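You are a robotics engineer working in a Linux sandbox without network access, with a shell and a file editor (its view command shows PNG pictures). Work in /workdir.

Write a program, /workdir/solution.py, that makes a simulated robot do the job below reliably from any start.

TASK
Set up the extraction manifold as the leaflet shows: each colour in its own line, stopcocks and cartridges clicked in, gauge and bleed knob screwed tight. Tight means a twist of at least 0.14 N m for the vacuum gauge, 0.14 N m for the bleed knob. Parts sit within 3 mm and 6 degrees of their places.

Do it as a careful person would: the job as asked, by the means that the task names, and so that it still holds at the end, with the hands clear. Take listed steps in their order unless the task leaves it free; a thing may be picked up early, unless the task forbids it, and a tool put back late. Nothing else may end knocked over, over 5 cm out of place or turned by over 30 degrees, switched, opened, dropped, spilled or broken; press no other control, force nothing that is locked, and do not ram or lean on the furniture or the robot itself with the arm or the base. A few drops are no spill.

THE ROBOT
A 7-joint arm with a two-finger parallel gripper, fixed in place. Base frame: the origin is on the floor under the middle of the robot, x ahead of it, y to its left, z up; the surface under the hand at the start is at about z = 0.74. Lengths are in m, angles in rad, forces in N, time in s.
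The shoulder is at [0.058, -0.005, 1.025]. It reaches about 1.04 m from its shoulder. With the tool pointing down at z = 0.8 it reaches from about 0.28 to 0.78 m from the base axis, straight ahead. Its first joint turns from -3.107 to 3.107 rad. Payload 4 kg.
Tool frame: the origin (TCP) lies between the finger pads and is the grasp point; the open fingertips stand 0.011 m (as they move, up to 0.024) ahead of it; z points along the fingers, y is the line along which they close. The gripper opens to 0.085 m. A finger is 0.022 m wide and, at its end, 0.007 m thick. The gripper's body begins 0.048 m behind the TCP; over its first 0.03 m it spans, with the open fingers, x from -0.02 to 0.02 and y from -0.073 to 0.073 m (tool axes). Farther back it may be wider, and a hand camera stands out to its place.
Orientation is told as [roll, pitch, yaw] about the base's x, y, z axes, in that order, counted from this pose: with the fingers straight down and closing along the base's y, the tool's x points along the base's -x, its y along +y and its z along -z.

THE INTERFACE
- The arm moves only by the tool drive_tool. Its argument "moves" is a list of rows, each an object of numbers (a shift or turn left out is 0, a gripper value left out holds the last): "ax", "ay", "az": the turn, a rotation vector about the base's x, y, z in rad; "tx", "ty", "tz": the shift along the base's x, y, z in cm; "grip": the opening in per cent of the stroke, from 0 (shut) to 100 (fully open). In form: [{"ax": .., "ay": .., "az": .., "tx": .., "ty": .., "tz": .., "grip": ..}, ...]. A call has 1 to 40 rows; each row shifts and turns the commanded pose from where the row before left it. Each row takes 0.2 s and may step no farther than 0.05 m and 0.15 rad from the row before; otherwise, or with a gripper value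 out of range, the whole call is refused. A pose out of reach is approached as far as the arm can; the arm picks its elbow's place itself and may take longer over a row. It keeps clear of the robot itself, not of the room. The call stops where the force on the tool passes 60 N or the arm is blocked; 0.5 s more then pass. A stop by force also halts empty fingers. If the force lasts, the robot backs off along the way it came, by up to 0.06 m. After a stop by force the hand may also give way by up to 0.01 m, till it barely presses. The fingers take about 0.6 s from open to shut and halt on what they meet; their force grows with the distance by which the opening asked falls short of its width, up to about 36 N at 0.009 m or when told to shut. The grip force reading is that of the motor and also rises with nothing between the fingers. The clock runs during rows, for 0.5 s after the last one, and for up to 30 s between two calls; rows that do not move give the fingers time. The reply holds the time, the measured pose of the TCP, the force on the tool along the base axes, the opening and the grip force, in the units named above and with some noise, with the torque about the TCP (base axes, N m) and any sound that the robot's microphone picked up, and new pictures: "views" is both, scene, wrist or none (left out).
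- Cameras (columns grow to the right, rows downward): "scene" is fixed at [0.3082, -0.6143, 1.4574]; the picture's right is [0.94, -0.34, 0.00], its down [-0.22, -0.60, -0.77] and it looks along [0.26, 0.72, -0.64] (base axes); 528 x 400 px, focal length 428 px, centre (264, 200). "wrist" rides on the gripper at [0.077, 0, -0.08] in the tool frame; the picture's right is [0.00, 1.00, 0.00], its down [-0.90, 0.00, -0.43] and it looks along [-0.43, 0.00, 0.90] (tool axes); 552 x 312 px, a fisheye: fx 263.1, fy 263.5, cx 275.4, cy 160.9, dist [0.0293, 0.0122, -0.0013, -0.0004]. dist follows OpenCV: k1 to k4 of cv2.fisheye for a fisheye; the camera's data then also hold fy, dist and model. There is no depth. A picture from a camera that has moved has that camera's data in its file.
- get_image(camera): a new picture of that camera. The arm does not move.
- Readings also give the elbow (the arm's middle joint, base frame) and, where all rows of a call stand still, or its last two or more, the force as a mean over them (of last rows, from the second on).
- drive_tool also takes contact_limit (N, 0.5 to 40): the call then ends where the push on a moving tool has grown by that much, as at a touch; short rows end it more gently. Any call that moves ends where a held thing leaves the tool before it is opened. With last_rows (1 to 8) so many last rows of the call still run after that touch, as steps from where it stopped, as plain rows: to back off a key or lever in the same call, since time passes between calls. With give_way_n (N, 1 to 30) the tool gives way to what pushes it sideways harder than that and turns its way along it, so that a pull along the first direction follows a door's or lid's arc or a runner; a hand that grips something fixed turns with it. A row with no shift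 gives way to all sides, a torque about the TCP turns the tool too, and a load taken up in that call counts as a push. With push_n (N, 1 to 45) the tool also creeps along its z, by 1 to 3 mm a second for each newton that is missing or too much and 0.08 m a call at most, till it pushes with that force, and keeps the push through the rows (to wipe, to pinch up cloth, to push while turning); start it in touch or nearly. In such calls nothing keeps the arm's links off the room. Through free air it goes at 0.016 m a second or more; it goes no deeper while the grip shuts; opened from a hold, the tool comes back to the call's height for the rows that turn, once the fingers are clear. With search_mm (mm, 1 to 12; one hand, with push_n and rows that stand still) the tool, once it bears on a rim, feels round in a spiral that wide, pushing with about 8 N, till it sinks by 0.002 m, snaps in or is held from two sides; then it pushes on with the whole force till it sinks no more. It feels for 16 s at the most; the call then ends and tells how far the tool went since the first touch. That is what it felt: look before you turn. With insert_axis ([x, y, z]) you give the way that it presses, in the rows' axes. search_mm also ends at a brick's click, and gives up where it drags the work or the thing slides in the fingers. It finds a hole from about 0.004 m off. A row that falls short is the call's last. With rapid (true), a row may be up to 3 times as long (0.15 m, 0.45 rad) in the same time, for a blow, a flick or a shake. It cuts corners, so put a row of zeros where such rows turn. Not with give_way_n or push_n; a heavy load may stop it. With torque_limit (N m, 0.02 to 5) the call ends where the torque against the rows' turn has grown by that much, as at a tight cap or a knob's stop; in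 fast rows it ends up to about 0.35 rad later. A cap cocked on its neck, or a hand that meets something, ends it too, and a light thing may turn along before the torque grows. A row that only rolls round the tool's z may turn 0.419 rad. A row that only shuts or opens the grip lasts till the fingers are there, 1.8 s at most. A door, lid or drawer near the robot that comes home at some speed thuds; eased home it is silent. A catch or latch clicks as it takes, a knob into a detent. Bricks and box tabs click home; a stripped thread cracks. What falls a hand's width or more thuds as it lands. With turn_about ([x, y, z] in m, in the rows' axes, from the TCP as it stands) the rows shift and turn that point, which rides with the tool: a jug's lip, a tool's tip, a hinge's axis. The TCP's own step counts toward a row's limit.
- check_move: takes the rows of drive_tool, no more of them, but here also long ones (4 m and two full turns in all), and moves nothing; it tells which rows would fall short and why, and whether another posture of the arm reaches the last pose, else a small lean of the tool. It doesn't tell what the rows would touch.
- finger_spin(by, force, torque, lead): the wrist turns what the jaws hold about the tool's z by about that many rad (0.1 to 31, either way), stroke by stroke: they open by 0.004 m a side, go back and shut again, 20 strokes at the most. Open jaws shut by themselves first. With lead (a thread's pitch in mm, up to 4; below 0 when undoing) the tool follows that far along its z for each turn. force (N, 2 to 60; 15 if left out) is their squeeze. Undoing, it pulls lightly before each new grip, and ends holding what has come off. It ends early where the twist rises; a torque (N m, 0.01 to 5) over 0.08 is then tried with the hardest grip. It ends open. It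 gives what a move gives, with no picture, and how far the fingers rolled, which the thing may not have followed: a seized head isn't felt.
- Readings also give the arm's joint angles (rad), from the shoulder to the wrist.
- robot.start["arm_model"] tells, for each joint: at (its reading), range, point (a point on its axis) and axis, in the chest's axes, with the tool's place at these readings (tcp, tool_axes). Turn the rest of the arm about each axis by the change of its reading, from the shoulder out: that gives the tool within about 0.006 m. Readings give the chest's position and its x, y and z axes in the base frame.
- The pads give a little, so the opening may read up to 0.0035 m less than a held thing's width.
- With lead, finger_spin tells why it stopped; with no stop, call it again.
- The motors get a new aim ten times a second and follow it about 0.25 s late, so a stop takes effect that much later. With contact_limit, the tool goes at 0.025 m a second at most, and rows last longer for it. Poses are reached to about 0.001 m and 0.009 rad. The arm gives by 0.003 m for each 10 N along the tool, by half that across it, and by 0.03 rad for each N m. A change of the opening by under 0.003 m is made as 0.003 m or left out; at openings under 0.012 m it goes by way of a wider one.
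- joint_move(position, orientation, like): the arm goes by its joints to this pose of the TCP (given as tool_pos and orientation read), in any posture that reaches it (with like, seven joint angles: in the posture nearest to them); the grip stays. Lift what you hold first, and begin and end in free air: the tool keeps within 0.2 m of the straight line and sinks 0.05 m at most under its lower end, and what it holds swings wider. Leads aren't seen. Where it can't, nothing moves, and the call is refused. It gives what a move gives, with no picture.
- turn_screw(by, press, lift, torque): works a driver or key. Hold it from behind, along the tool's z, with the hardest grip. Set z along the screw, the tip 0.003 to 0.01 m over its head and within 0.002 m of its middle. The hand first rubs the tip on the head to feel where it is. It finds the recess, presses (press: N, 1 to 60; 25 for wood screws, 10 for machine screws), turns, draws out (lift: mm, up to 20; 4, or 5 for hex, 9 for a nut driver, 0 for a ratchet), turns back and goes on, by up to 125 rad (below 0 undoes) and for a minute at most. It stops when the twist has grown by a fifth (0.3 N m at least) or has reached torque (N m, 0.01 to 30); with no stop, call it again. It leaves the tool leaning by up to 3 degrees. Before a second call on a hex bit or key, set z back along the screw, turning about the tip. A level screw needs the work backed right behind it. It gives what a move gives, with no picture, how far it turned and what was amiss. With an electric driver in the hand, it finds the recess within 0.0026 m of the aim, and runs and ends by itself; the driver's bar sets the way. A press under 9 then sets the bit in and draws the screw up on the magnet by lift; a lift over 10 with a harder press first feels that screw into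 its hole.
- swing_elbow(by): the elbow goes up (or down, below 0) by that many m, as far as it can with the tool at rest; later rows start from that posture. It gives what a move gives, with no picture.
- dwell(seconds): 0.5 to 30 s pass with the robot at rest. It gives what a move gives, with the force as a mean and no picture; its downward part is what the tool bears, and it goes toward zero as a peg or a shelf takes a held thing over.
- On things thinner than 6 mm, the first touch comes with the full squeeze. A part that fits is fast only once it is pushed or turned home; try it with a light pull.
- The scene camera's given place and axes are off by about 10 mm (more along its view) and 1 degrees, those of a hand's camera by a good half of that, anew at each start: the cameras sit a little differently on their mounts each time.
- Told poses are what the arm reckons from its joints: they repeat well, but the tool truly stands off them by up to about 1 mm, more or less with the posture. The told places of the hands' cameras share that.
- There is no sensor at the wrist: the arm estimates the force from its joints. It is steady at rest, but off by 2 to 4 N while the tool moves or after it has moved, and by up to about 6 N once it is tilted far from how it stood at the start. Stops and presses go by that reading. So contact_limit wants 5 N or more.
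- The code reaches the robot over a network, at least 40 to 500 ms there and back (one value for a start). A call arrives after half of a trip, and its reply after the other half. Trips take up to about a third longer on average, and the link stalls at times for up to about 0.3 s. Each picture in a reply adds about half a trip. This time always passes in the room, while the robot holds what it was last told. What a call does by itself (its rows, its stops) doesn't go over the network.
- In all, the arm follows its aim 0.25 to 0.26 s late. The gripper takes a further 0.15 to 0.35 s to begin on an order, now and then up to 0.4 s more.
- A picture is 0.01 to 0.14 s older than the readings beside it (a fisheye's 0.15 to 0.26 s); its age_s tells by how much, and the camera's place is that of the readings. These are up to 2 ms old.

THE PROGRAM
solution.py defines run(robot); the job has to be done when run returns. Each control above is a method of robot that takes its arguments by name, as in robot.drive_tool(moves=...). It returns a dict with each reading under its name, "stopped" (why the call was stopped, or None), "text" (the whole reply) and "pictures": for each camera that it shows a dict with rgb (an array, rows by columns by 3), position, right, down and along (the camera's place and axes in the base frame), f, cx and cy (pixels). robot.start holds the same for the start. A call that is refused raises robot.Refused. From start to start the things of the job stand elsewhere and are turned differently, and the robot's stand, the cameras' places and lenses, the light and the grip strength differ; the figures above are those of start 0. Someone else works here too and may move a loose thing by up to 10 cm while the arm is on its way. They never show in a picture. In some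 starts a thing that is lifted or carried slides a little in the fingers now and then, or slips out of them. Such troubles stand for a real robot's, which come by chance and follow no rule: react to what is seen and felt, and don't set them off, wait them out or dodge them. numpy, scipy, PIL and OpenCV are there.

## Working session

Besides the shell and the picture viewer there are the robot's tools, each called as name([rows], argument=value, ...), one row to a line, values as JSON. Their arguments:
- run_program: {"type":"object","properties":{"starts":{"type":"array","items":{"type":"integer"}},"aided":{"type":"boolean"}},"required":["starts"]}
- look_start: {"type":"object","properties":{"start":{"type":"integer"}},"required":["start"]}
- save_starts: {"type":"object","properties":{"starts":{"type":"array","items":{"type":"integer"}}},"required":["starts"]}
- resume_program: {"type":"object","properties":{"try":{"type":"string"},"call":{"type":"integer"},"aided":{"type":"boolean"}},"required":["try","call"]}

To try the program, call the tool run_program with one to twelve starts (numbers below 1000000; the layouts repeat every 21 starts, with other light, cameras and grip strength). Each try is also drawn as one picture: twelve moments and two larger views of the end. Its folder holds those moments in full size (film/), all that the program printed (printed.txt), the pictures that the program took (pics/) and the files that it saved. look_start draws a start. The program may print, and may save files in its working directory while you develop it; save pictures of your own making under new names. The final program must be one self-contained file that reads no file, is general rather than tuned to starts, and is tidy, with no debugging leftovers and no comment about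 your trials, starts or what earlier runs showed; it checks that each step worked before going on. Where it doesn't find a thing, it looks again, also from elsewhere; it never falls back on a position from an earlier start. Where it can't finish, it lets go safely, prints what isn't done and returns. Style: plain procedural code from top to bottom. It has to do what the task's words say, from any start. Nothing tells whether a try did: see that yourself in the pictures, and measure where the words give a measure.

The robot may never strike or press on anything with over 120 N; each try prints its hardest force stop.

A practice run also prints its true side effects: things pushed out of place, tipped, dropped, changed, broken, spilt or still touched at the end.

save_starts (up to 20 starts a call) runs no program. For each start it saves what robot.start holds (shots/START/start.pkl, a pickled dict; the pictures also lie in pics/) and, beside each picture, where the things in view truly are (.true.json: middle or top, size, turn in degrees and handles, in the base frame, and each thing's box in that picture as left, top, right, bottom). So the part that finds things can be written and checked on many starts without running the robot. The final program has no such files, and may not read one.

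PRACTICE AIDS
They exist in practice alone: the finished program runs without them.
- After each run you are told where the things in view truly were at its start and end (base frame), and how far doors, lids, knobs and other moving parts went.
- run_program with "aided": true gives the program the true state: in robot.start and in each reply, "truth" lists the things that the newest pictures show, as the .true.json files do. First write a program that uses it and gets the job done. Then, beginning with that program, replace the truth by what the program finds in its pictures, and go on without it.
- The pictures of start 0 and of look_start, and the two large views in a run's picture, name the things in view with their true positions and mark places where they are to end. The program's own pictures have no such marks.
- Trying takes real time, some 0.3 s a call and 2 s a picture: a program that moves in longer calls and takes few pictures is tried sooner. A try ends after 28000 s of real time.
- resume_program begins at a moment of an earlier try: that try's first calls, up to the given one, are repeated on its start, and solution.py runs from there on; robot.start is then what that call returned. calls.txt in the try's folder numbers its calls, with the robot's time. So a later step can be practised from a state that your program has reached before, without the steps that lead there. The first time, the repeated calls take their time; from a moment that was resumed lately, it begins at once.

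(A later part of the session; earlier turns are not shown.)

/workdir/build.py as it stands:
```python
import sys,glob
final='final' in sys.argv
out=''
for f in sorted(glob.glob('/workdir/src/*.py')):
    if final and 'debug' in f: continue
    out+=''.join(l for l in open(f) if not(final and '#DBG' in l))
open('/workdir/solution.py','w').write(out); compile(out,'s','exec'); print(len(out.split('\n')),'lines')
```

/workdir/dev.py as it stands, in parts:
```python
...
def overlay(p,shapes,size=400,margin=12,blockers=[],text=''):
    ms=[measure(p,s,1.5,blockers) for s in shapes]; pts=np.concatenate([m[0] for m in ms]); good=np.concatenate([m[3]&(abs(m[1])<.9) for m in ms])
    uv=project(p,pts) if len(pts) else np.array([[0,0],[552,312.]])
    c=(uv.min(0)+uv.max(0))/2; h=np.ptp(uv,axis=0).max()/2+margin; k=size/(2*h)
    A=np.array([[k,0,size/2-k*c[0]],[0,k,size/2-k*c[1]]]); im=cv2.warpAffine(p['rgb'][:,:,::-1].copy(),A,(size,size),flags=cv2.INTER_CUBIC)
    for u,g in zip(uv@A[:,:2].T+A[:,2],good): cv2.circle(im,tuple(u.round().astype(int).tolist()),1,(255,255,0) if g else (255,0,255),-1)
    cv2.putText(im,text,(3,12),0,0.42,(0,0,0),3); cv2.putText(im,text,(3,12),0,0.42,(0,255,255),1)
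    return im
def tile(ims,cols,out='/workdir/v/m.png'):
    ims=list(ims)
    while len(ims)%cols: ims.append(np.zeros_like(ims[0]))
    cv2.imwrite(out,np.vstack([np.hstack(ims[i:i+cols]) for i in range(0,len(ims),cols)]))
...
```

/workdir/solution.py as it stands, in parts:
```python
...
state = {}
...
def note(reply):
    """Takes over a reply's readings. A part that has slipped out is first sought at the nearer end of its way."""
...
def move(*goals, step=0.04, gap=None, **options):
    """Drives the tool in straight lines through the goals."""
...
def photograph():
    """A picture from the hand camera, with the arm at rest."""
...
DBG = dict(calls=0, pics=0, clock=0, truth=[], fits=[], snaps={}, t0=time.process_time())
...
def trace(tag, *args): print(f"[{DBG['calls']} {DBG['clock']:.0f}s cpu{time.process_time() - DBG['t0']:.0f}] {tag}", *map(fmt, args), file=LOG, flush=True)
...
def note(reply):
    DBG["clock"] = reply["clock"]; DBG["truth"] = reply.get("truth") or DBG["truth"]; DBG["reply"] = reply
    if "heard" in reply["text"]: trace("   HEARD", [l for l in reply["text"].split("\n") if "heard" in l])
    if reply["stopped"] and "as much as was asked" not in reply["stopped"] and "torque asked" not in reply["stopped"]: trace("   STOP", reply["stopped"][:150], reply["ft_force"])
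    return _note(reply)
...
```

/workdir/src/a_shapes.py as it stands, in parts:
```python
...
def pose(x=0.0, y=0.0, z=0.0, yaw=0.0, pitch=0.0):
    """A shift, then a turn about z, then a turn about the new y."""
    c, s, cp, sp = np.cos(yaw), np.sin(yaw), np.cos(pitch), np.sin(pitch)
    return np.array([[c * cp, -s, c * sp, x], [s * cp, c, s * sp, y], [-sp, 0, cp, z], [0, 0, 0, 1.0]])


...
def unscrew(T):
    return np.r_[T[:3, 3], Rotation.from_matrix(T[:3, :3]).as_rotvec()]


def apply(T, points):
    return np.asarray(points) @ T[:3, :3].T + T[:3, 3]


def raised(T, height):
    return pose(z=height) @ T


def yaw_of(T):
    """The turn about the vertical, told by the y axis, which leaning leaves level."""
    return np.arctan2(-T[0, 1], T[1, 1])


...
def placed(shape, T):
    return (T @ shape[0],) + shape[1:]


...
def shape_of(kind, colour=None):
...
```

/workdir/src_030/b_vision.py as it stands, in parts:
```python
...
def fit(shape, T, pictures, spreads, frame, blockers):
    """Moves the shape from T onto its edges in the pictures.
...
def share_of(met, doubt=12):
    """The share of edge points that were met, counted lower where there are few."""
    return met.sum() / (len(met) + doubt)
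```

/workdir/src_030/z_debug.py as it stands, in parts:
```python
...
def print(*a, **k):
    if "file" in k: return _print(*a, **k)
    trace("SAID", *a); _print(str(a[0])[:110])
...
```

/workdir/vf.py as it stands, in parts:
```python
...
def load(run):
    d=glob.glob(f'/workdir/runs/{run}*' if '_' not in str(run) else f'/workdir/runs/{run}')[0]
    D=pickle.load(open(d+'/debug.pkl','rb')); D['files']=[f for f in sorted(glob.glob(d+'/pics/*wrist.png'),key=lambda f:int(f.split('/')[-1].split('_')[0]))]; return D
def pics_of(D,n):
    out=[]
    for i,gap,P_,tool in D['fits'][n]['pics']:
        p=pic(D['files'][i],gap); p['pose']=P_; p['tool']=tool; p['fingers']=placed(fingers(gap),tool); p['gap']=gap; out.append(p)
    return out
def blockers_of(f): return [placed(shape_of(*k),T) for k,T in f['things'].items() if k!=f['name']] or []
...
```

View /workdir/v/m.png

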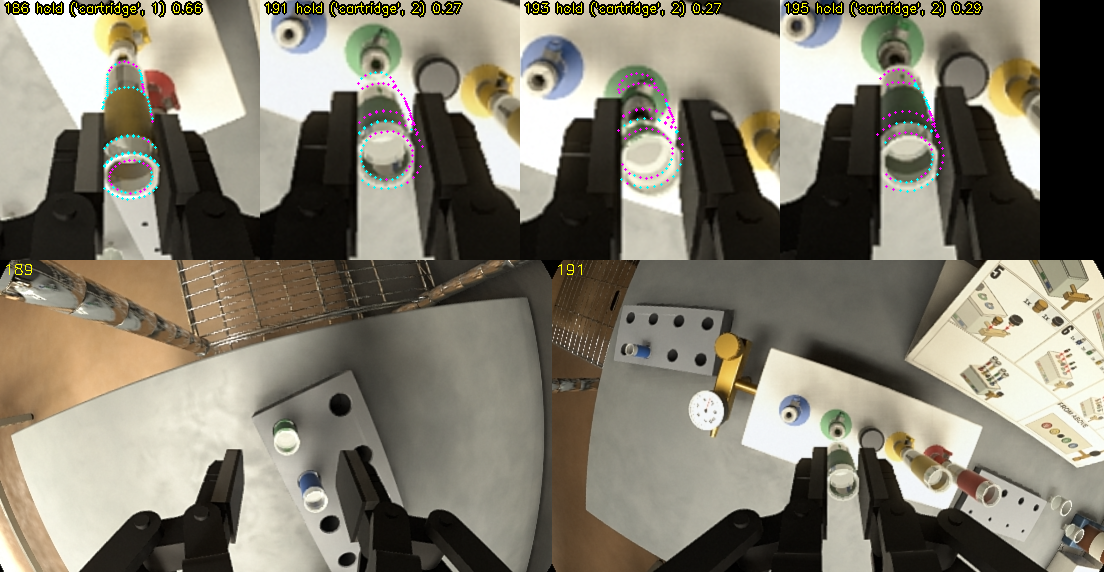

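```bash
cd /workdir && cat > t35.py <<'E'
import glob,re,sys
kind=sys.argv[1]
for d in sorted(sum([glob.glob(f'runs/{r}_*') for r in sys.argv[2:]],[])):
    txt=open(d+'/log.txt').read()
    for blk in re.split(r'\] STEP ',txt)[1:]:
        if blk.startswith(kind):
            g=re.findall(r"grip \(.*\) \((\d+), (\w+)\)",blk); h=re.findall(r'hold #\d+ \D+\d? (\S+) d (\S+)|hold \S+ (none)',blk); s=re.findall(r'left (\S+)',blk)
            if g and (int(g[0][0])>=24 or len(s)>1 or len(g)>1): print(d[5:],blk.split('\n')[0],[a+b[0] for a,b in g][:4],[a or c for a,b,c in h][:4],s[:5],'snap'*('snap' in blk))
E
python3 t35.py cartridge 027 030 034; python3 t35.py tube 027 030 034 | cut -c1-110;  python3 t35.py cup 030 034 | cut -c1-120
```

```text
027_start0 cartridge2 ['42F'] ['0.50', '0.36'] ['7.1'] snap
027_start19 cartridge3 ['14F'] ['0.38', '0.55', '0.61', '0.27'] ['-0.7', '-1.2', '-0.3', '0.2'] snap
027_start6 cartridge1 ['39F'] ['0.46', '0.52'] ['7.2'] snap
027_start6 cartridge2 ['62F'] ['0.28', 'none'] ['10.1'] snap
027_start6 cartridge3 ['39F'] ['0.42', '0.47'] ['8.4'] snap
030_start10 cartridge1 ['39F'] ['0.59', '0.60'] ['6.0'] snap
030_start10 cartridge2 ['65F'] ['0.56', '0.56'] ['6.0'] snap
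030_start10 cartridge3 ['39F'] ['0.62', '0.53'] ['7.0'] snap
030_start5 cartridge2 ['37F'] ['0.56', '0.58'] ['6.9'] snap
030_start5 cartridge3 ['38F'] ['0.42', '0.44'] ['6.7'] snap
030_start7 cartridge2 ['63F'] ['0.49', '0.48'] ['5.9'] snap
030_start7 cartridge3 ['39F'] ['0.51', '0.51'] ['5.3'] snap
030_start9 cartridge2 ['37F'] ['0.55', '0.57'] ['6.6'] snap
030_start9 cartridge3 ['38F'] ['0.62', '0.63'] ['5.8'] snap
034_start17 cartridge2 ['38F'] ['0.62', '0.64'] ['5.7'] snap
034_start2 cartridge2 ['60F'] ['0.48', '0.49'] ['6.8'] snap
034_start2 cartridge3 ['38F'] ['0.41', '0.49'] ['6.1'] snap
034_start22 cartridge2 ['65F'] ['0.27', 'none', '0.27', '0.29'] ['15.7', '16.5', '-4.2'] 
034_start22 cartridge3 ['39F'] ['0.53', '0.50'] ['6.7'] snap
034_start3 cartridge1 ['38F'] ['0.60', '0.62'] ['5.5'] snap
034_start3 cartridge2 ['63F'] ['0.50', '0.56'] ['6.8'] snap
034_start3 cartridge3 ['39F'] ['0.40', '0.40'] ['5.2'] snap
034_start8 cartridge2 ['66F'] ['0.50', '0.48'] ['6.4'] snap
034_start8 cartridge3 ['38F'] ['0.60', '0.61'] ['5.8'] snap
027_start0 tube0 ['40F'] ['0.65', '0.67'] ['-0.5'] 
027_start0 tube1 ['65F'] ['0.64', '0.62'] ['0.1'] 
027_start0 tube3 ['39F'] ['0.63', '0.69'] ['-1.9'] 
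027_start10 tube0 ['40F'] ['0.74', '0.67'] ['0.1'] 
027_start10 tube1 ['64F'] ['0.72', '0.53'] ['1.5'] 
027_start10 tube2 ['38F'] ['0.72', '0.71'] ['0.3'] 
027_start10 tube3 ['62F'] ['0.66', '0.76'] ['-0.6'] 
027_start17 tube0 ['38F'] ['0.71', '0.69'] ['-0.6'] 
027_start17 tube1 ['38F'] ['0.69', '0.70'] ['0.8'] 
027_start17 tube3 ['37F'] ['0.71', '0.72'] ['0.1'] 
027_start5 tube0 ['37F'] ['0.62', '0.68'] ['-0.5'] 
027_start5 tube1 ['61F'] ['0.64', '0.58'] ['-0.4'] 
027_start5 tube2 ['38F'] ['0.71', '0.75'] ['-1.2'] 
027_start5 tube3 ['38F'] ['0.83', '0.84'] ['-1.1'] 
027_start6 tube0 ['38F'] ['0.71', '0.79'] ['-0.5'] 
027_start6 tube1 ['63F'] ['0.61', '0.51'] ['0.2'] 
027_start6 tube3 ['61F'] ['0.66', '0.56'] ['-1.5'] 
027_start9 tube0 ['37F'] ['0.68', '0.71'] ['-0.0'] 
027_start9 tube1 ['61F'] ['0.70', '0.63'] ['2.0'] 
027_start9 tube2 ['38F'] ['0.71', '0.76'] ['0.1'] 
027_start9 tube3 ['38F'] ['0.78', '0.85'] ['-1.1'] 
030_start10 tube0 ['40F'] ['0.77', '0.74'] ['-0.3'] 
030_start10 tube1 ['64F'] ['0.60', '0.48'] ['1.6'] 
030_start10 tube2 ['38F'] ['0.71', '0.71'] ['0.1'] 
030_start10 tube3 ['62F'] ['0.69', '0.71'] ['0.0'] 
030_start13 tube0 ['39F'] ['0.72', '0.67'] ['0.3'] 
030_start13 tube1 ['64F'] ['0.69', '0.60'] ['-0.0'] 
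030_start13 tube3 ['38F'] ['0.71', '0.78'] ['-0.4'] 
030_start15 tube0 ['41F'] ['0.64', '0.77'] ['0.0'] 
030_start15 tube1 ['41F'] ['0.68', '0.73'] ['0.1'] 
030_start15 tube2 ['38F'] ['0.71', '0.70'] ['-0.5'] 
030_start15 tube3 ['38F'] ['0.71', '0.71'] ['-0.7'] 
030_start16 tube1 ['35F'] ['0.71', '0.72'] ['0.5'] 
030_start16 tube2 ['38F'] ['0.67', '0.67'] ['-0.3'] 
030_start16 tube3 ['38F'] ['0.74', '0.71'] ['-0.3'] 
030_start22 tube0 ['40F'] ['0.72', '0.76'] ['1.9'] 
030_start22 tube1 ['61F'] ['0.68', '0.66'] ['0.7'] 
030_start22 tube2 ['38F'] ['0.78', '0.77'] ['0.1'] 
030_start22 tube3 ['62F'] ['0.66', '0.63'] ['-0.5'] 
030_start5 tube0 ['37F'] ['0.70', '0.71'] ['-0.1'] 
030_start5 tube1 ['61F'] ['0.66', '0.63'] ['0.0'] 
030_start5 tube2 ['38F'] ['0.80', '0.79'] ['-0.0'] 
030_start5 tube3 ['38F'] ['0.73', '0.74'] ['-0.2'] 
030_start7 tube0 ['39F'] ['0.73', '0.66'] ['0.3'] 
030_start7 tube1 ['63F'] ['0.67', '0.59'] ['-0.2'] 
030_start7 tube3 ['39F'] ['0.80', '0.82'] ['-0.4'] 
030_start8 tube0 ['39F'] ['0.77', '0.73'] ['-0.5'] 
030_start8 tube1 ['63F'] ['0.62', '0.57'] ['1.5'] 
030_start8 tube2 ['38F'] ['0.76', '0.78'] ['-0.8'] 
030_start8 tube3 ['62F'] ['0.64', '0.65'] ['-0.4'] 
030_start9 tube0 ['37F'] ['0.73', '0.75'] ['-0.3'] 
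030_start9 tube1 ['61F'] ['0.63', '0.57'] ['0.5'] 
030_start9 tube2 ['38F'] ['0.82', '0.80'] ['-0.3'] 
030_start9 tube3 ['38F'] ['0.73', '0.76'] ['-0.3'] 
034_start12 tube1 ['40F'] ['0.61', '0.60'] ['0.2'] 
034_start12 tube3 ['38F'] ['0.73', '0.77'] ['0.3'] 
034_start13 tube0 ['39F'] ['0.74', '0.75'] ['-0.3'] 
034_start13 tube1 ['64F'] ['0.56', '0.52'] ['0.5'] 
034_start13 tube3 ['38F'] ['0.70', '0.70'] ['0.6'] 
034_start16 tube1 ['35F'] ['0.66', '0.74'] ['0.2'] 
034_start16 tube2 ['38F'] ['0.71', '0.68'] ['-0.6'] 
034_start16 tube3 ['38F'] ['0.74', '0.73'] ['-0.6'] 
034_start17 tube0 ['38F'] ['0.74', '0.74'] ['1.0'] 
034_start17 tube1 ['64F'] ['0.66', '0.56'] ['-0.7'] 
034_start17 tube3 ['37F'] ['0.71', '0.70'] ['0.7'] 
034_start2 tube0 ['39F'] ['0.60', '0.71'] ['-1.0'] 
034_start2 tube1 ['63F'] ['0.68', '0.58'] ['0.4'] 
034_start2 tube3 ['38F'] ['0.59', '0.56'] ['-1.1'] 
034_start22 tube0 ['40F'] ['0.69', '0.65'] ['0.4'] 
034_start22 tube1 ['61F'] ['0.68', '0.62'] ['-0.1'] 
034_start22 tube2 ['38F'] ['0.75', '0.80'] ['0.3'] 
034_start22 tube3 ['62F'] ['0.60', '0.62'] ['0.7'] 
034_start3 tube0 ['38F'] ['0.66', '0.70'] ['0.2'] 
034_start3 tube1 ['63F'] ['0.60', '0.59'] ['0.3'] 
034_start3 tube3 ['64F'] ['0.60', '0.51'] ['-0.6'] 
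034_start4 tube1 ['37F'] ['0.70', '0.74'] ['0.1'] 
034_start8 tube0 ['39F'] ['0.71', '0.78'] ['-1.0'] 
034_start8 tube1 ['63F'] ['0.65', '0.62'] ['1.7'] 
034_start8 tube2 ['38F'] ['0.76', '0.79'] ['-0.6'] 
034_start8 tube3 ['62F'] ['0.66', '0.67'] ['-0.4'] 
030_start10 cup0 ['10F'] ['0.45', '0.46', '0.45', '0.47'] ['14.8', '15.2', '0.9'] 
030_start10 cup1 ['10F'] ['0.44', '0.41', '0.45', '0.48'] ['14.9', '14.6', '0.3'] 
030_start10 cup2 ['11F'] ['0.58', '0.54', '0.52', '0.53'] ['14.2', '14.1', '0.2'] 
030_start10 cup3 ['6T', '0F'] ['0.29', 'none'] ['-2.7'] 
030_start15 cup3 ['2T', '0F'] ['0.62', '0.60'] ['0.1'] 
030_start5 cup3 ['2T', '0F'] ['0.50', '0.54'] ['0.1'] 
030_start7 cup2 ['10F'] ['0.39', '0.47', '0.47', '0.45'] ['14.6', '14.2', '0.4'] 
030_start9 cup2 ['5T', '0F'] ['0.43', '0.52', '0.43', '0.44'] ['12.4', '12.1', '12.2', '-0.9'] 
034_start11 cup2 ['9F'] ['0.48', '0.45', '0.49', '0.47'] ['14.4', '14.3', '0.1'] 
034_start14 cup2 ['9F'] ['0.44', '0.45', '0.43', '0.42'] ['14.8', '14.4', '0.5'] 
034_start17 cup2 ['57F'] ['0.40', '0.37', '0.35', '0.35'] ['14.7', '14.7', '0.4'] 
034_start2 cup0 ['34F'] ['0.31', '0.28'] ['-1.4'] 
034_start2 cup2 ['3T', '0F', '15F'] ['0.55', '0.55', '0.50', '0.57'] ['13.7', '-0.3', '-1.1'] 
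034_start22 cup2 ['11F', '11F', '11F', '11F'] ['0.55', '0.60', '0.56', '0.56'] ['-7.8', '-10.5', '-8.6', '-10.1', '-9.3'
034_start3 cup1 ['36F'] ['0.44', '0.42'] ['-0.4'] 
034_start4 cup1 ['35F'] ['0.43', '0.45'] ['-0.2'] 
034_start8 cup2 ['34F'] ['0.40', '0.39'] ['-1.1'] 
```

```bash
cd /workdir && cat > t36.py <<'E'
from vf import *
D=load('034_start22'); ims=[]
for n in (191,):
    f=D['fits'][n]; p=pics_of(D,n)[0]; tool=p['tool']; ref=f['ref']; frame=pose(*apply(tool,[0,0,.015]),yaw_of(tool)); res=[]
    print('ref in tool',(inverse(tool)@ref).round(3)[:3])
    for drop in (0,.004,.008,.012):
        for tip in np.arange(-.3,.31,.1):
            T0=raised(frame@pose(pitch=tip)@inverse(frame)@ref,-drop)
            T,met=fit(shape_of(*f['name']),T0,[p],(0.0003,0.0006,0.003,.03,.03,0),frame,blockers_of(f))
            res.append((share_of(met),drop,tip,T))
    res.sort(key=lambda r:-r[0])
    for s,d,t,T in res[:4]:
        e=unscrew(inverse(frame)@T@inverse(ref)@frame); print('%.2f'%s,d,round(t,1),(e[:3]*1000).round(1),np.degrees(e[3:]).round(1))
        ims.append(overlay(p,[placed(shape_of(*f['name']),T)],280,15,blockers_of(f),'%.2f'%s))
tile(ims,4)
E
python3 t36.py
```

```text
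ref in tool [[-0.851  0.428  0.304 -0.015]
 [ 0.449  0.893  0.    -0.   ]
 [-0.272  0.137 -0.953  0.072]]
0.35 0.012 0.3 [ 1.7 -0.5 -3.1] [ 2.  13.9  0.3]
0.33 0.004 0.3 [ 0.9 -0.6 -1.7] [ 2.1 15.6  0.3]
0.32 0 0.3 [ 0.7 -0.6 -1.5] [ 2.2 16.1  0.3]
0.32 0.004 0.0 [ 1.  -1.8  3.9] [-5.7 -1.7 -0. ]
```

View /workdir/v/m.png

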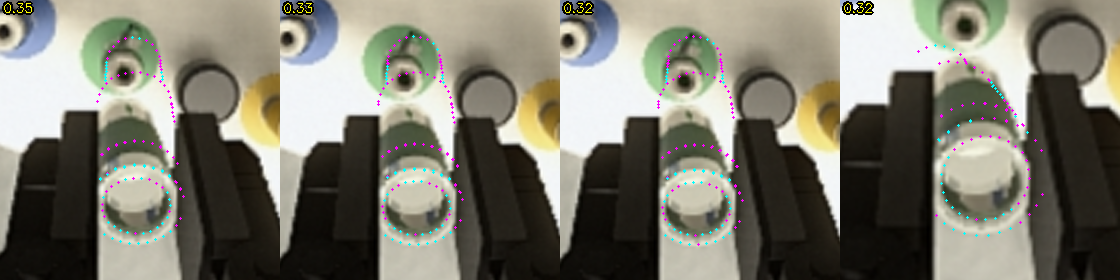

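```bash
cd /workdir && cat > t36.py <<'E'
from vf import *
D=load('034_start22'); ims=[]
for n in (191,195):
    f=D['fits'][n]; p=pics_of(D,n)[0]; tool=p['tool']; ref=f['ref']; frame=pose(*apply(tool,[0,0,.015]),yaw_of(tool)); res=[]
    for drop,tip,x in itertools.product((-.004,0,.004,.008,.012),np.arange(-.2,.11,.05),(-.004,-.002,0,.002,.004)):
        T0=raised(frame@pose(x,pitch=tip)@inverse(frame)@ref,-drop)
        T,met=fit(shape_of(*f['name']),T0,[p],(0.0003,0.0006,0.001,.01,.01,0),frame,blockers_of(f))
        res.append((share_of(met),drop,tip,T))
    res.sort(key=lambda r:-r[0])
    for s,d,t,T in res[:2]:
        e=unscrew(inverse(frame)@T@inverse(ref)@frame); print('%.2f'%s,d,round(t,1),(e[:3]*1000).round(1),np.degrees(e[3:]).round(1))
        ims.append(overlay(p,[placed(shape_of(*f['name']),T)],280,15,blockers_of(f),'%.2f'%s))
tile(ims,4)
E
python3 t36.py; grep -E "^\[76[2-9]" runs/034_start22/log.txt | cut -c1-150; sed -n 760,772p runs/034_start22/calls.txt
```

```text
0.43 0.004 -0.1 [ 4.4 -0.9 -2.9] [-0.1 -5.3  0. ]
0.43 0.004 -0.2 [ 5.5 -0.8 -2.7] [ -0.  -10.9   0. ]
0.39 0.004 -0.1 [ 4.6 -1.3  2. ] [ 0.9 -4.2 -0. ]
0.38 -0.004 -0.0 [ 2.5 -1.8  5.1] [-0.  -0.5  0. ]
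[762 2011s cpu118]   recheck #189 cartridge2 0.48 d -0.3,0.1,0.2 r 0.0,-0.0,-0.0 T:-0.5,0.6,0.4
[766 2016s cpu118]   grasp cartridge2 gap 0.0160 force 36.000 off [-0.24  0.19 -0.86]
760 2007.8 s joint_move
761 2009.7 s drive_tool
762 2010.6 s drive_tool
763 2011.9 s drive_tool
764 2012.6 s drive_tool
765 2014.4 s drive_tool
766 2015.5 s drive_tool
767 2016.9 s drive_tool
768 2018.5 s drive_tool
769 2021.4 s joint_move
770 2022.2 s drive_tool
771 2023.5 s drive_tool
772 2024.2 s drive_tool
```

View /workdir/v/m.png

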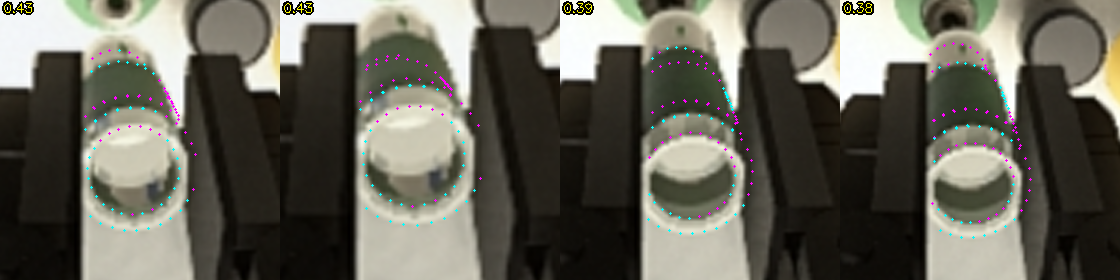

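```bash
cd /workdir && python3 build.py; cat >> solution.py <<'E'
def _run(robot):
    state.update(robot=robot, things={}, on={}, fallen=set(), held=None, mount=np.eye(4), room=[])
    note(robot.start)
    T=state["tool"]; trace("tool",T)
    move(raised(T,0.03),pose(0.36,0.3,1.08)@pose(*-T[:3,3])@T, pose(0.2,0.45,1.08)@pose(*-T[:3,3])@T)
    photograph()
    for t in DBG["truth"]:
        if "cartridge" in t["name"]: trace(t, apply(inverse(state["tool"]), t["centre"])*1000)
E
```

```text
1829 lines
```

resume_program(try="034_start22", call=770, aided=true)

```text
start 22: the program ran to its end; ended at 2027 s after 2 calls; force stops 0; side effects: spe cart green is still touched; picture: runs/035_start22/film.png
truly, at the start (base frame, m): glass vacuum chamber middle [0.625, 0.134, 0.794], turned 93.0 degrees; tube carrier middle [0.423, 0.336, 0.783], turned 97.0 degrees; chamber lid middle [0.414, 0.141, 0.76], turned 16.0 degrees; collection tube middle [0.671, 0.412, 0.784], turned -79.0 degrees; sample cup middle [0.43, -0.087, 0.764], turned 36.0 degrees; collection tube middle [0.653, 0.502, 0.784], turned -79.0 degrees; sample cup middle [0.516, -0.172, 0.764], turned 167.0 degrees; collection tube middle [0.68, 0.367, 0.784], turned -79.0 degrees; sample cup middle [0.638, -0.277, 0.764], turned -160.0 degrees; collection tube middle [0.662, 0.457, 0.784], turned -79.0 degrees; sample cup middle [0.598, -0.373, 0.764], turned 24.0 degrees; stopcock middle [0.659, -0.029, 0.746], turned 47.0 degrees; sorbent cartridge middle [0.633, 0.358, 0.779], turned -79.0 degrees; stopcock middle [0.534, -0.096, 0.746], turned 26.0 degrees; sorbent cartridge middle [0.624, 0.403, 0.779], turned -79.0 degrees; stopcock middle [0.439, -0.002, 0.746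], turned -59.0 degrees
truly, at the end (base frame, m): glass vacuum chamber middle [0.622, 0.167, 0.794], turned 93.0 degrees; tube carrier middle [0.633, 0.137, 0.794], turned 93.0 degrees; chamber lid middle [0.633, 0.136, 0.861], turned 93.0 degrees; collection tube middle [0.636, 0.065, 0.797], turned 137.0 degrees; sample cup middle [0.43, -0.087, 0.764], turned 36.0 degrees; collection tube middle [0.634, 0.105, 0.797], turned -24.0 degrees; sample cup middle [0.516, -0.172, 0.764], turned 167.0 degrees; collection tube middle [0.632, 0.169, 0.797], turned -179.0 degrees; sample cup middle [0.638, -0.277, 0.764], turned -160.0 degrees; collection tube middle [0.63, 0.209, 0.797], turned -43.0 degrees; sample cup middle [0.598, -0.373, 0.764], turned 24.0 degrees; stopcock middle [0.64, 0.065, 0.879], turned 94.0 degrees; sorbent cartridge middle [0.638, 0.065, 0.924], turned -144.0 degrees; stopcock middle [0.638, 0.105, 0.879], turned 93.0 degrees; sorbent cartridge middle [0.635, 0.105, 0.924], turned -75.0 degrees; stopcock middle [0.634, 0.169, 0.879], turned 93.0 degrees
```

```bash
cd /workdir && cut -c1-500 runs/035_start22/log.txt; python3 -c "
import numpy as np
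R=np.array([[-0.851,0.428,0.304,-0.015],[0.449,0.893,0,0],[-0.272,0.137,-0.953,0.072]]); print('expected centre in tool',R@[0,0,.035,1]*1000)"
```

```text
[0 2022s cpu0] tool [[ 0.89  0.37  0.28  0.62]
 [ 0.35 -0.93  0.11  0.17]
 [ 0.3  -0.   -0.95  1.  ]
 [ 0.    0.    0.    1.  ]]
[2 2027s cpu0] {'name': 'sorbent cartridge', 'centre': [0.638, 0.065, 0.924], 'size': [0.016, 0.016, 0.07], 'yaw': -144.0, 'tilt': 2, 'foot_top_z': [0.889, 0.96]} [206.66 518.86 230.31]
[2 2027s cpu0] {'name': 'sorbent cartridge', 'centre': [0.635, 0.105, 0.924], 'size': [0.016, 0.016, 0.07], 'yaw': -75.0, 'tilt': 2, 'foot_top_z': [0.889, 0.959]} [218.02 480.55 233.83]
[2 2027s cpu0] END pics 1
expected centre in tool [-4.36   0.    38.645]
```

```bash
cd /workdir && cat build.py && wc -l src/*.py && cat src/a_shapes.py
```

```text
import sys,glob
final='final' in sys.argv
out=''
for f in sorted(glob.glob('/workdir/src/*.py')):
    if final and 'debug' in f: continue
    out+=''.join(l for l in open(f) if not(final and '#DBG' in l))
open('/workdir/solution.py','w').write(out); compile(out,'s','exec'); print(len(out.split('\n')),'lines')
  315 src/a_shapes.py
  148 src/b_vision.py
  232 src/c_search.py
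  251 src/d_motion.py
  195 src/e_things.py
  627 src/f_job.py
   60 src/z_debug.py
 1828 total
"""Sets up the extraction manifold as its leaflet shows.

Every thing is described by a few cylinders and boxes. The same description serves to find
it in the hand camera's pictures (by fitting its edges) and to keep the hand clear of it.
Poses are 4 x 4 matrices; a part's origin is the middle of its foot, its z points up.
"""
import collections
import functools
import heapq
import itertools

import cv2
import numpy as np
from numpy.linalg import inv as inverse
from scipy.spatial.transform import Rotation

TABLE = 0.74
UP = np.array([0.0, 0.0, 1.0])

# What a surface looks like. Where two meet, the earlier one tells what edge to look for.
RED, YELLOW, GREEN, BLUE, BRASS, TINTED, DARK, BRIGHT, PALE, PLAIN, GLASS = range(11)
COLOURS = ("red", "yellow", "green", "blue")
HUES = ((0, 24), (46, 24), (130, 55), (220, 40), (42, 30))  # middle and half width, degrees
LINES = (-0.072, -0.032, 0.032, 0.072)              # along the chamber, in the colours' order
STUDS = {"bleed knob": (0.1603, -0.036), "gauge": (0.1603, 0.032)}
SLOTS = (-0.069, -0.023, 0.023, 0.069)              # along the rack and the holder
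ROWS = {"tube": 0.024, "cartridge": -0.024}         # across the rack
HEIGHT = {"tube": 0.080, "cartridge": 0.070, "stopcock": 0.035, "cup": 0.048, "gauge": 0.028, "bleed knob": 0.025}

# How wide a part is where it is held, how far over its foot the fingertips stand, what it goes into,
# how far over that thing's foot it comes to rest by its own weight, and how deep it has entered by then.
Part = collections.namedtuple("Part", "width level host height depth")
PARTS = {"carrier": Part(0.018, 0.066, "chamber", 0.011, 0.097),
         "tube": Part(0.0158, 0.064, "carrier", 0.006, 0.037),
         "lid": Part(0.022, 0.023, "chamber", 0.101, 0.007),
         "bleed knob": Part(0.0266, 0.012, "chamber", 0.0897, 0.001),
         "gauge": Part(0.0392, 0.013, "chamber", 0.085, 0.0055),
         "stopcock": Part(0.0117, 0.0265, "lid", 0.022, 0.005),
         "cartridge": Part(0.0158, 0.051, "lid", 0.048, 0.008),
         "cup": Part(0.0281, 0.028, "lid", 0.104, 0.014)}

# A thing's name is its kind and, if it has one, its line. These are the leaflet's steps.
STEPS = ([("carrier",)] + [("tube", line) for line in range(4)] + [("lid",), ("bleed knob",), ("gauge",)]
         + [(kind, line) for kind in ("stopcock", "cartridge", "cup") for line in range(4)])


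class Stuck(Exception):
    """A step that can't be done."""


# ---------------------------------------------------------------- poses

def pose(x=0.0, y=0.0, z=0.0, yaw=0.0, pitch=0.0):
    """A shift, then a turn about z, then a turn about the new y."""
    c, s, cp, sp = np.cos(yaw), np.sin(yaw), np.cos(pitch), np.sin(pitch)
    return np.array([[c * cp, -s, c * sp, x], [s * cp, c, s * sp, y], [-sp, 0, cp, z], [0, 0, 0, 1.0]])


def screw(step):
    """The pose of a shift (step[:3]) and a rotation vector (step[3:])."""
    T = pose(*step[:3])
    T[:3, :3] = cv2.Rodrigues(np.array(step[3:], float))[0]
    return T


def unscrew(T):
    return np.r_[T[:3, 3], Rotation.from_matrix(T[:3, :3]).as_rotvec()]


def apply(T, points):
    return np.asarray(points) @ T[:3, :3].T + T[:3, 3]


def raised(T, height):
    return pose(z=height) @ T


def yaw_of(T):
    """The turn about the vertical, told by the y axis, which leaning leaves level."""
    return np.arctan2(-T[0, 1], T[1, 1])


def wrap(angle):
    return (angle + np.pi) % (2 * np.pi) - np.pi


def apart(A, B):
    return np.linalg.norm(A[:3, 3] - B[:3, 3])


# ---------------------------------------------------------------- shapes

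def cylinder(radius, z0, z1, look, x=0.0, y=0.0, frame=np.eye(4)):
    return frame @ pose(x, y, (z0 + z1) / 2), np.array([radius, radius, (z1 - z0) / 2]), True, look


def disc(radius, z, look, x=0.0, y=0.0):
    return cylinder(radius, z - 0.0001, z + 0.0001, look, x, y)


def box(x0, x1, y0, y1, z0, z1, look, frame=np.eye(4)):
    low, high = np.array([x0, y0, z0]), np.array([x1, y1, z1])
    return frame @ pose(*(low + high) / 2), abs(high - low) / 2, False, look


def solids(pieces):
    """Pieces as arrays: their frames, half sizes, whether they are round, and looks."""
    return tuple(np.array(column) for column in zip(*pieces))


def placed(shape, T):
    return (T @ shape[0],) + shape[1:]


def grown(shape, margin):
    return (shape[0], shape[1] + margin) + shape[2:]


def joined(shapes):
    return tuple(np.concatenate(column) for column in zip(*shapes))


def picked(shape, which):
    return tuple(column[which] for column in shape)


@functools.lru_cache(None)
def shape_of(kind, colour=None):
    lines = list(enumerate(LINES))
    along_x, along_y = pose(pitch=np.pi / 2), pose(yaw=np.pi / 2, pitch=np.pi / 2)
    if kind == "chamber":
        pieces = [box(-.108, .108, s * .0365, s * .0445, 0, .108, GLASS) for s in (-1, 1)]
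        pieces += [box(s * .100, s * .108, -.0445, .0445, 0, .108, GLASS) for s in (-1, 1)]
        pieces += [disc(.007, .0005, DARK, s * .0952, t * .0321) for s in (-1, 1) for t in (-1, 1)]
        pieces += [box(x - .014, x + .014, -.0447, -.0446, .0158, .0273, c) for c, x in lines]
        pieces += [box(-.09, .09, -.0445, -.044, .013, .030, PLAIN)]
        pieces += [cylinder(.004, .0805, .0905, BRASS, *xy) for xy in STUDS.values()]
        pieces += [box(.150, .171, -.0495, .045, .0626, .0805, BRASS),
                   cylinder(.005, .108, .150, BRASS, frame=pose(z=.0715) @ along_x),
                   cylinder(.004, .045, .069, BRASS, frame=pose(.1603, 0, .0715) @ along_y),
                   cylinder(.005, 0, .0626, BRASS, .1603, 0)]
    elif kind == "carrier":
        pieces = [box(-.0985, .0985, -.0345, .0345, 0, .006, PLAIN), box(-.0985, .0985, -.018, .018, .006, .0422, PLAIN),
                  cylinder(.006, .0422, .068, PLAIN), cylinder(.009, .068, .086, PLAIN)]
        pieces += [disc(.0157, .0424, c, x) for c, x in lines] + [disc(.0103, .0425, PLAIN, x) for x in LINES]
    elif kind == "lid":
        pieces = [box(-.098, .098, -.0345, .0345, 0, .007, PLAIN), box(-.112, .112, -.048, .048, .007, .0181, PLAIN),
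                  box(-.1115, .1115, -.0478, .0478, .0181, .0183, BRIGHT),
                  cylinder(.007, .0184, .025, DARK), cylinder(.011, .025, .040, DARK)]
        for c, x in lines:
            pieces += [disc(.0143, .0184, c, x), cylinder(.0062, .0185, .027, PALE, x), disc(.0022, .027, DARK, x)]
    elif kind == "tube":
        pieces = [cylinder(.0075, 0, .0525, PLAIN), cylinder(.008, .0525, .0783, colour), cylinder(.0082, .0783, .080, BRIGHT),
                  disc(.0066, .080, PLAIN)]
    elif kind == "cartridge":
        pieces = [cylinder(.002, 0, .008, PALE), cylinder(.0068, .008, .0325, PALE), cylinder(.0082, .0325, .062, colour),
                  cylinder(.0081, .062, .0697, PALE), cylinder(.0081, .0697, .070, BRIGHT), disc(.0058, .070, PLAIN)]
    elif kind == "stopcock":
        pieces = [cylinder(.002, 0, .008, PALE), cylinder(.0068, .008, .0248, colour), cylinder(.006, .0248, .035, PALE),
                  cylinder(.003, -.0115, 0, PALE, frame=pose(z=.0165) @ along_y),
                  box(-.002, .002, -.014, -.0115, .0095, .0235, colour), disc(.0022, .035, PLAIN)]
    elif kind == "cup":
        pieces = [cylinder(.0042, 0, .015, PALE), cylinder(.009, .015, .019, PALE), cylinder(.014, .019, .0474, PALE),
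                  disc(.015, .0475, BRIGHT), disc(.0126, .0476, PLAIN)]
    elif kind == "gauge":
        pieces = [cylinder(.010, 0, .0125, PLAIN), cylinder(.0195, .0123, .025, DARK), cylinder(.0199, .025, .0279, PALE),
                  disc(.0182, .028, BRIGHT), disc(.0019, .0283, DARK)]
    elif kind == "bleed knob":
        pieces = [cylinder(.010, 0, .0135, BRASS), cylinder(.0135, .0135, .0253, BRASS)]
    elif kind == "holder":
        pieces = [box(-.089, .089, -.044, .044, 0, .0179, PLAIN)]
        pieces += [disc(r, .018, DARK, x, y) for x in SLOTS for y, r in ((-.024, .003), (.024, .0066))]
    elif kind == "rack":
        pieces = [box(-.089, .089, -.044, .044, 0, .034, PLAIN)]
    elif kind == "full rack":
        pieces = [box(-.089, .089, -.044, .044, 0, .034, PLAIN)]
        for x in SLOTS:
            pieces += [cylinder(.008, .0565, .0825, TINTED, x, ROWS["tube"]), disc(.0078, .0826, PLAIN, x, ROWS["tube"]),
                       cylinder(.008, .036, .0665, TINTED, x, ROWS["cartridge"]),
                       cylinder(.0079, .0665, .074, BRIGHT, x, ROWS["cartridge"])]
    elif kind == "leaflet":
        sheet = pose(z=.003, pitch=0.52)
        pieces = [box(0, .001, -.2115, .2115, 0, .297, BRIGHT, sheet), box(.002, .16, -.21, .21, 0, .002, PLAIN)]
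        pieces += [cylinder(.0085, -.0002, 0, c, frame=sheet @ pose(0, -.081 - .586 * x, .0425) @ along_x) for c, x in lines]
    else:   # the neighbour's apparatus: two bottles in a tray, beside white cases
        pieces = [box(-.035, .032, -.097, .036, 0, .019, BLUE), box(-.166, -.054, -.11, .02, 0, .0495, PLAIN),
                  box(-.166, -.054, -.11, .02, .0495, .05, BRIGHT), box(-.166, .122, -.4, -.115, 0, .055, PLAIN)]
        for colour, y in ((RED, 0), (BLUE, -.0615)):
            pieces += [cylinder(.028, .019, .122, PLAIN, 0, y), cylinder(.0135, .124, .141, colour, 0, y)]
    return solids(pieces)


def surface(frame, half, is_round, spacing):
    """Points all over a piece."""
    ticks = [np.linspace(-h, h, int(np.ceil(2 * h / spacing)) + 1) for h in half]
    points = np.stack(np.meshgrid(*ticks), -1).reshape(-1, 3)
    points = points[(abs(points) > half - 1e-9).any(1)]
    if is_round:
        points[:, :2] *= (abs(points[:, :2]).max(1) / (np.hypot(*points[:, :2].T) + 1e-12))[:, None]
    return apply(frame, points)


def distances(shape, points, most=0.04):
    """How far each point lies outside the shape, up to most."""
    frames, halves, rounds, _ = shape
    centres, extents = frames[:, :3, 3], np.einsum("pij,pj->pi", abs(frames[:, :3, :3]), halves) + most
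    near = np.flatnonzero(((centres + extents > points.min(0)) & (centres - extents < points.max(0))).all(1))
    point, piece = np.nonzero((abs(points[:, None] - centres[near]) < extents[near]).all(2))
    piece = near[piece]
    local = np.einsum("ni,nij->nj", points[point] - centres[piece], frames[piece, :3, :3])
    out, radial = abs(local) - halves[piece], np.hypot(local[:, 0], local[:, 1]) - halves[piece, 0]
    out[rounds[piece], 0], out[rounds[piece], 1] = radial[rounds[piece]], -1
    least = np.full(len(points), most)
    np.minimum.at(least, point, np.linalg.norm(np.maximum(out, 0), axis=1) + np.minimum(out.max(1), 0))
    return least


def cast(shape, eye, targets):
    """The piece that each ray from the eye meets first (-1: none), and where (1: at the target)."""
    frames, halves, rounds, _ = shape
    start = np.einsum("pi,pij->pj", eye - frames[:, :3, 3], frames[:, :3, :3])
    way = ((targets - eye) @ frames[:, :3, :3]) + 1e-12
    start, halves = start[:, None], halves[:, None]
    one, other = (-halves - start) / way, (halves - start) / way
    enter, leave = np.minimum(one, other).max(2), np.maximum(one, other).min(2)
    a, b = (way[..., :2] ** 2).sum(2), (way * start)[..., :2].sum(2)
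    square = b * b - a * ((start[..., :2] ** 2).sum(2) - halves[..., 0] ** 2)
    root = np.sqrt(np.maximum(square, 0))
    enter[rounds] = np.maximum(enter, (-b - root) / a)[rounds]
    leave[rounds] = np.where(square > 0, np.minimum(leave, (root - b) / a), -1)[rounds]
    enter[(enter > leave) | (enter < 0)] = np.inf
    depth = enter.min(0)
    return np.where(np.isfinite(depth), enter.argmin(0), -1), depth


def outlines(shape, eye):
    """Points along the pieces' edges as the eye sees them, with tangents and their piece.

    Glass has none, nor has a print that is seen edge on.
    """
    found = []
    for i, (frame, half, is_round, look) in enumerate(zip(*shape)):
        local_eye = apply(inverse(frame), eye)
        if look == GLASS or half.min() < 0.0003 and abs(local_eye[half.argmin()]) < 0.25 * np.linalg.norm(local_eye):
            continue
        spacing = 0.012 * np.linalg.norm(local_eye)
        levels = (half[2],) if half[2] < 0.0005 else (half[2], -half[2])
        strokes = []
        if is_round:
            count = int(np.clip(6.3 * half[0] / spacing, 8, 32))
            turn = np.arange(count) * 2 * np.pi / count
            c, s, zero = np.cos(turn), np.sin(turn), np.zeros(count)
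            for z in levels:
                found.append((apply(frame, np.c_[half[0] * c, half[0] * s, zero + z]),
                              np.c_[-s, c, zero] @ frame[:3, :3].T, np.full(count, i)))
            spread = np.arccos(half[0] / max(half[0], np.hypot(*local_eye[:2])))
            for side in np.arctan2(local_eye[1], local_eye[0]) + np.array([-spread, spread]):
                strokes.append(((half[0] * np.cos(side), half[0] * np.sin(side), 0), 2))
        else:
            for s in (-1, 1):
                strokes += [((0, s * half[1], z), 0) for z in levels] + [((s * half[0], 0, z), 1) for z in levels]
                strokes += [((s * half[0], t * half[1], 0), 2) for t in (-1, 1)]
        for middle, axis in strokes:
            count = int(min(2 * half[axis] / spacing, 14))
            if count:
                steps = ((np.arange(count) + 0.5) / count * 2 - 1)[:, None] * half[axis] * np.eye(3)[axis]
                found.append((apply(frame, middle + steps), np.tile(frame[:3, axis], (count, 1)), np.full(count, i)))
    return joined(found)


def edges(shape, eye):
    """The edges that show: points, a step across each, and the look that the step leaves."""
    points, tangents, owner = outlines(shape, eye)
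    across = np.cross(tangents, points - eye)
    across *= 0.0003 / (np.linalg.norm(across, axis=1)[:, None] + 1e-12)
    opaque = np.flatnonzero(shape[3] != GLASS)
    piece, depth = cast(picked(shape, opaque), eye, np.r_[points - across, points + across])
    piece, depth = np.where(piece < 0, -1, opaque[piece]).reshape(2, -1), depth.reshape(2, -1)
    looks = np.where(piece < 0, PLAIN, shape[3][piece])
    own = piece == owner
    shows = (own[0] != own[1]) & (np.where(own[0], depth[1], depth[0]) > 0.985) & (looks[0] != looks[1])
    across[looks[1] < looks[0]] *= -1
    return points[shows], across[shows], looks.min(0)[shows]


# ---------------------------------------------------------------- the hand

OPEN = 0.0853
CAMERA = np.array([0.077, 0.0, -0.08])
SIGHT = np.array([-0.432, 0.0, 0.902])


def fingertip(gap):
    """How far the fingertips stand ahead of the TCP."""
    return np.sqrt(0.0575 ** 2 - (0.037 - (OPEN - gap) / 2) ** 2) - 0.033


def fingers(gap):
    """The fingers in the tool's frame."""
    tip, pieces = fingertip(gap), []
    for width, thickness, front, back in ((.011, .008, 0, .018), (.011, .013, .018, .041),
                                          (.0175, .033, .041, .060), (.020, .052, .060, .080)):
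        outer = min(gap / 2 + thickness, 0.075)
        pieces += [box(-width, width, side * gap / 2, side * outer, tip - back, tip - front, PLAIN) for side in (-1, 1)]
    return solids(pieces)


@functools.lru_cache(None)
def hand(gap):
    """Fingers, palm, camera and wrist in the tool's frame, as points with a margin each (x, y, z, margin)."""
    pieces = [(piece, 0.007 if i < 4 else 0.011) for i, piece in enumerate(zip(*fingers(gap)))]
    pieces += [(box(-.02, .02, -.071, .071, -.1, -.05, PLAIN), 0.014), (box(.03, .10, -.04, .04, -.14, -.065, PLAIN), 0.016),
               (cylinder(.045, -.36, -.09, PLAIN), 0.024)]
    return np.concatenate([np.insert(surface(*piece[:3], spacing), 3, max(spacing - 0.009, 0) / 2, axis=1)
                           for piece, spacing in pieces])
```

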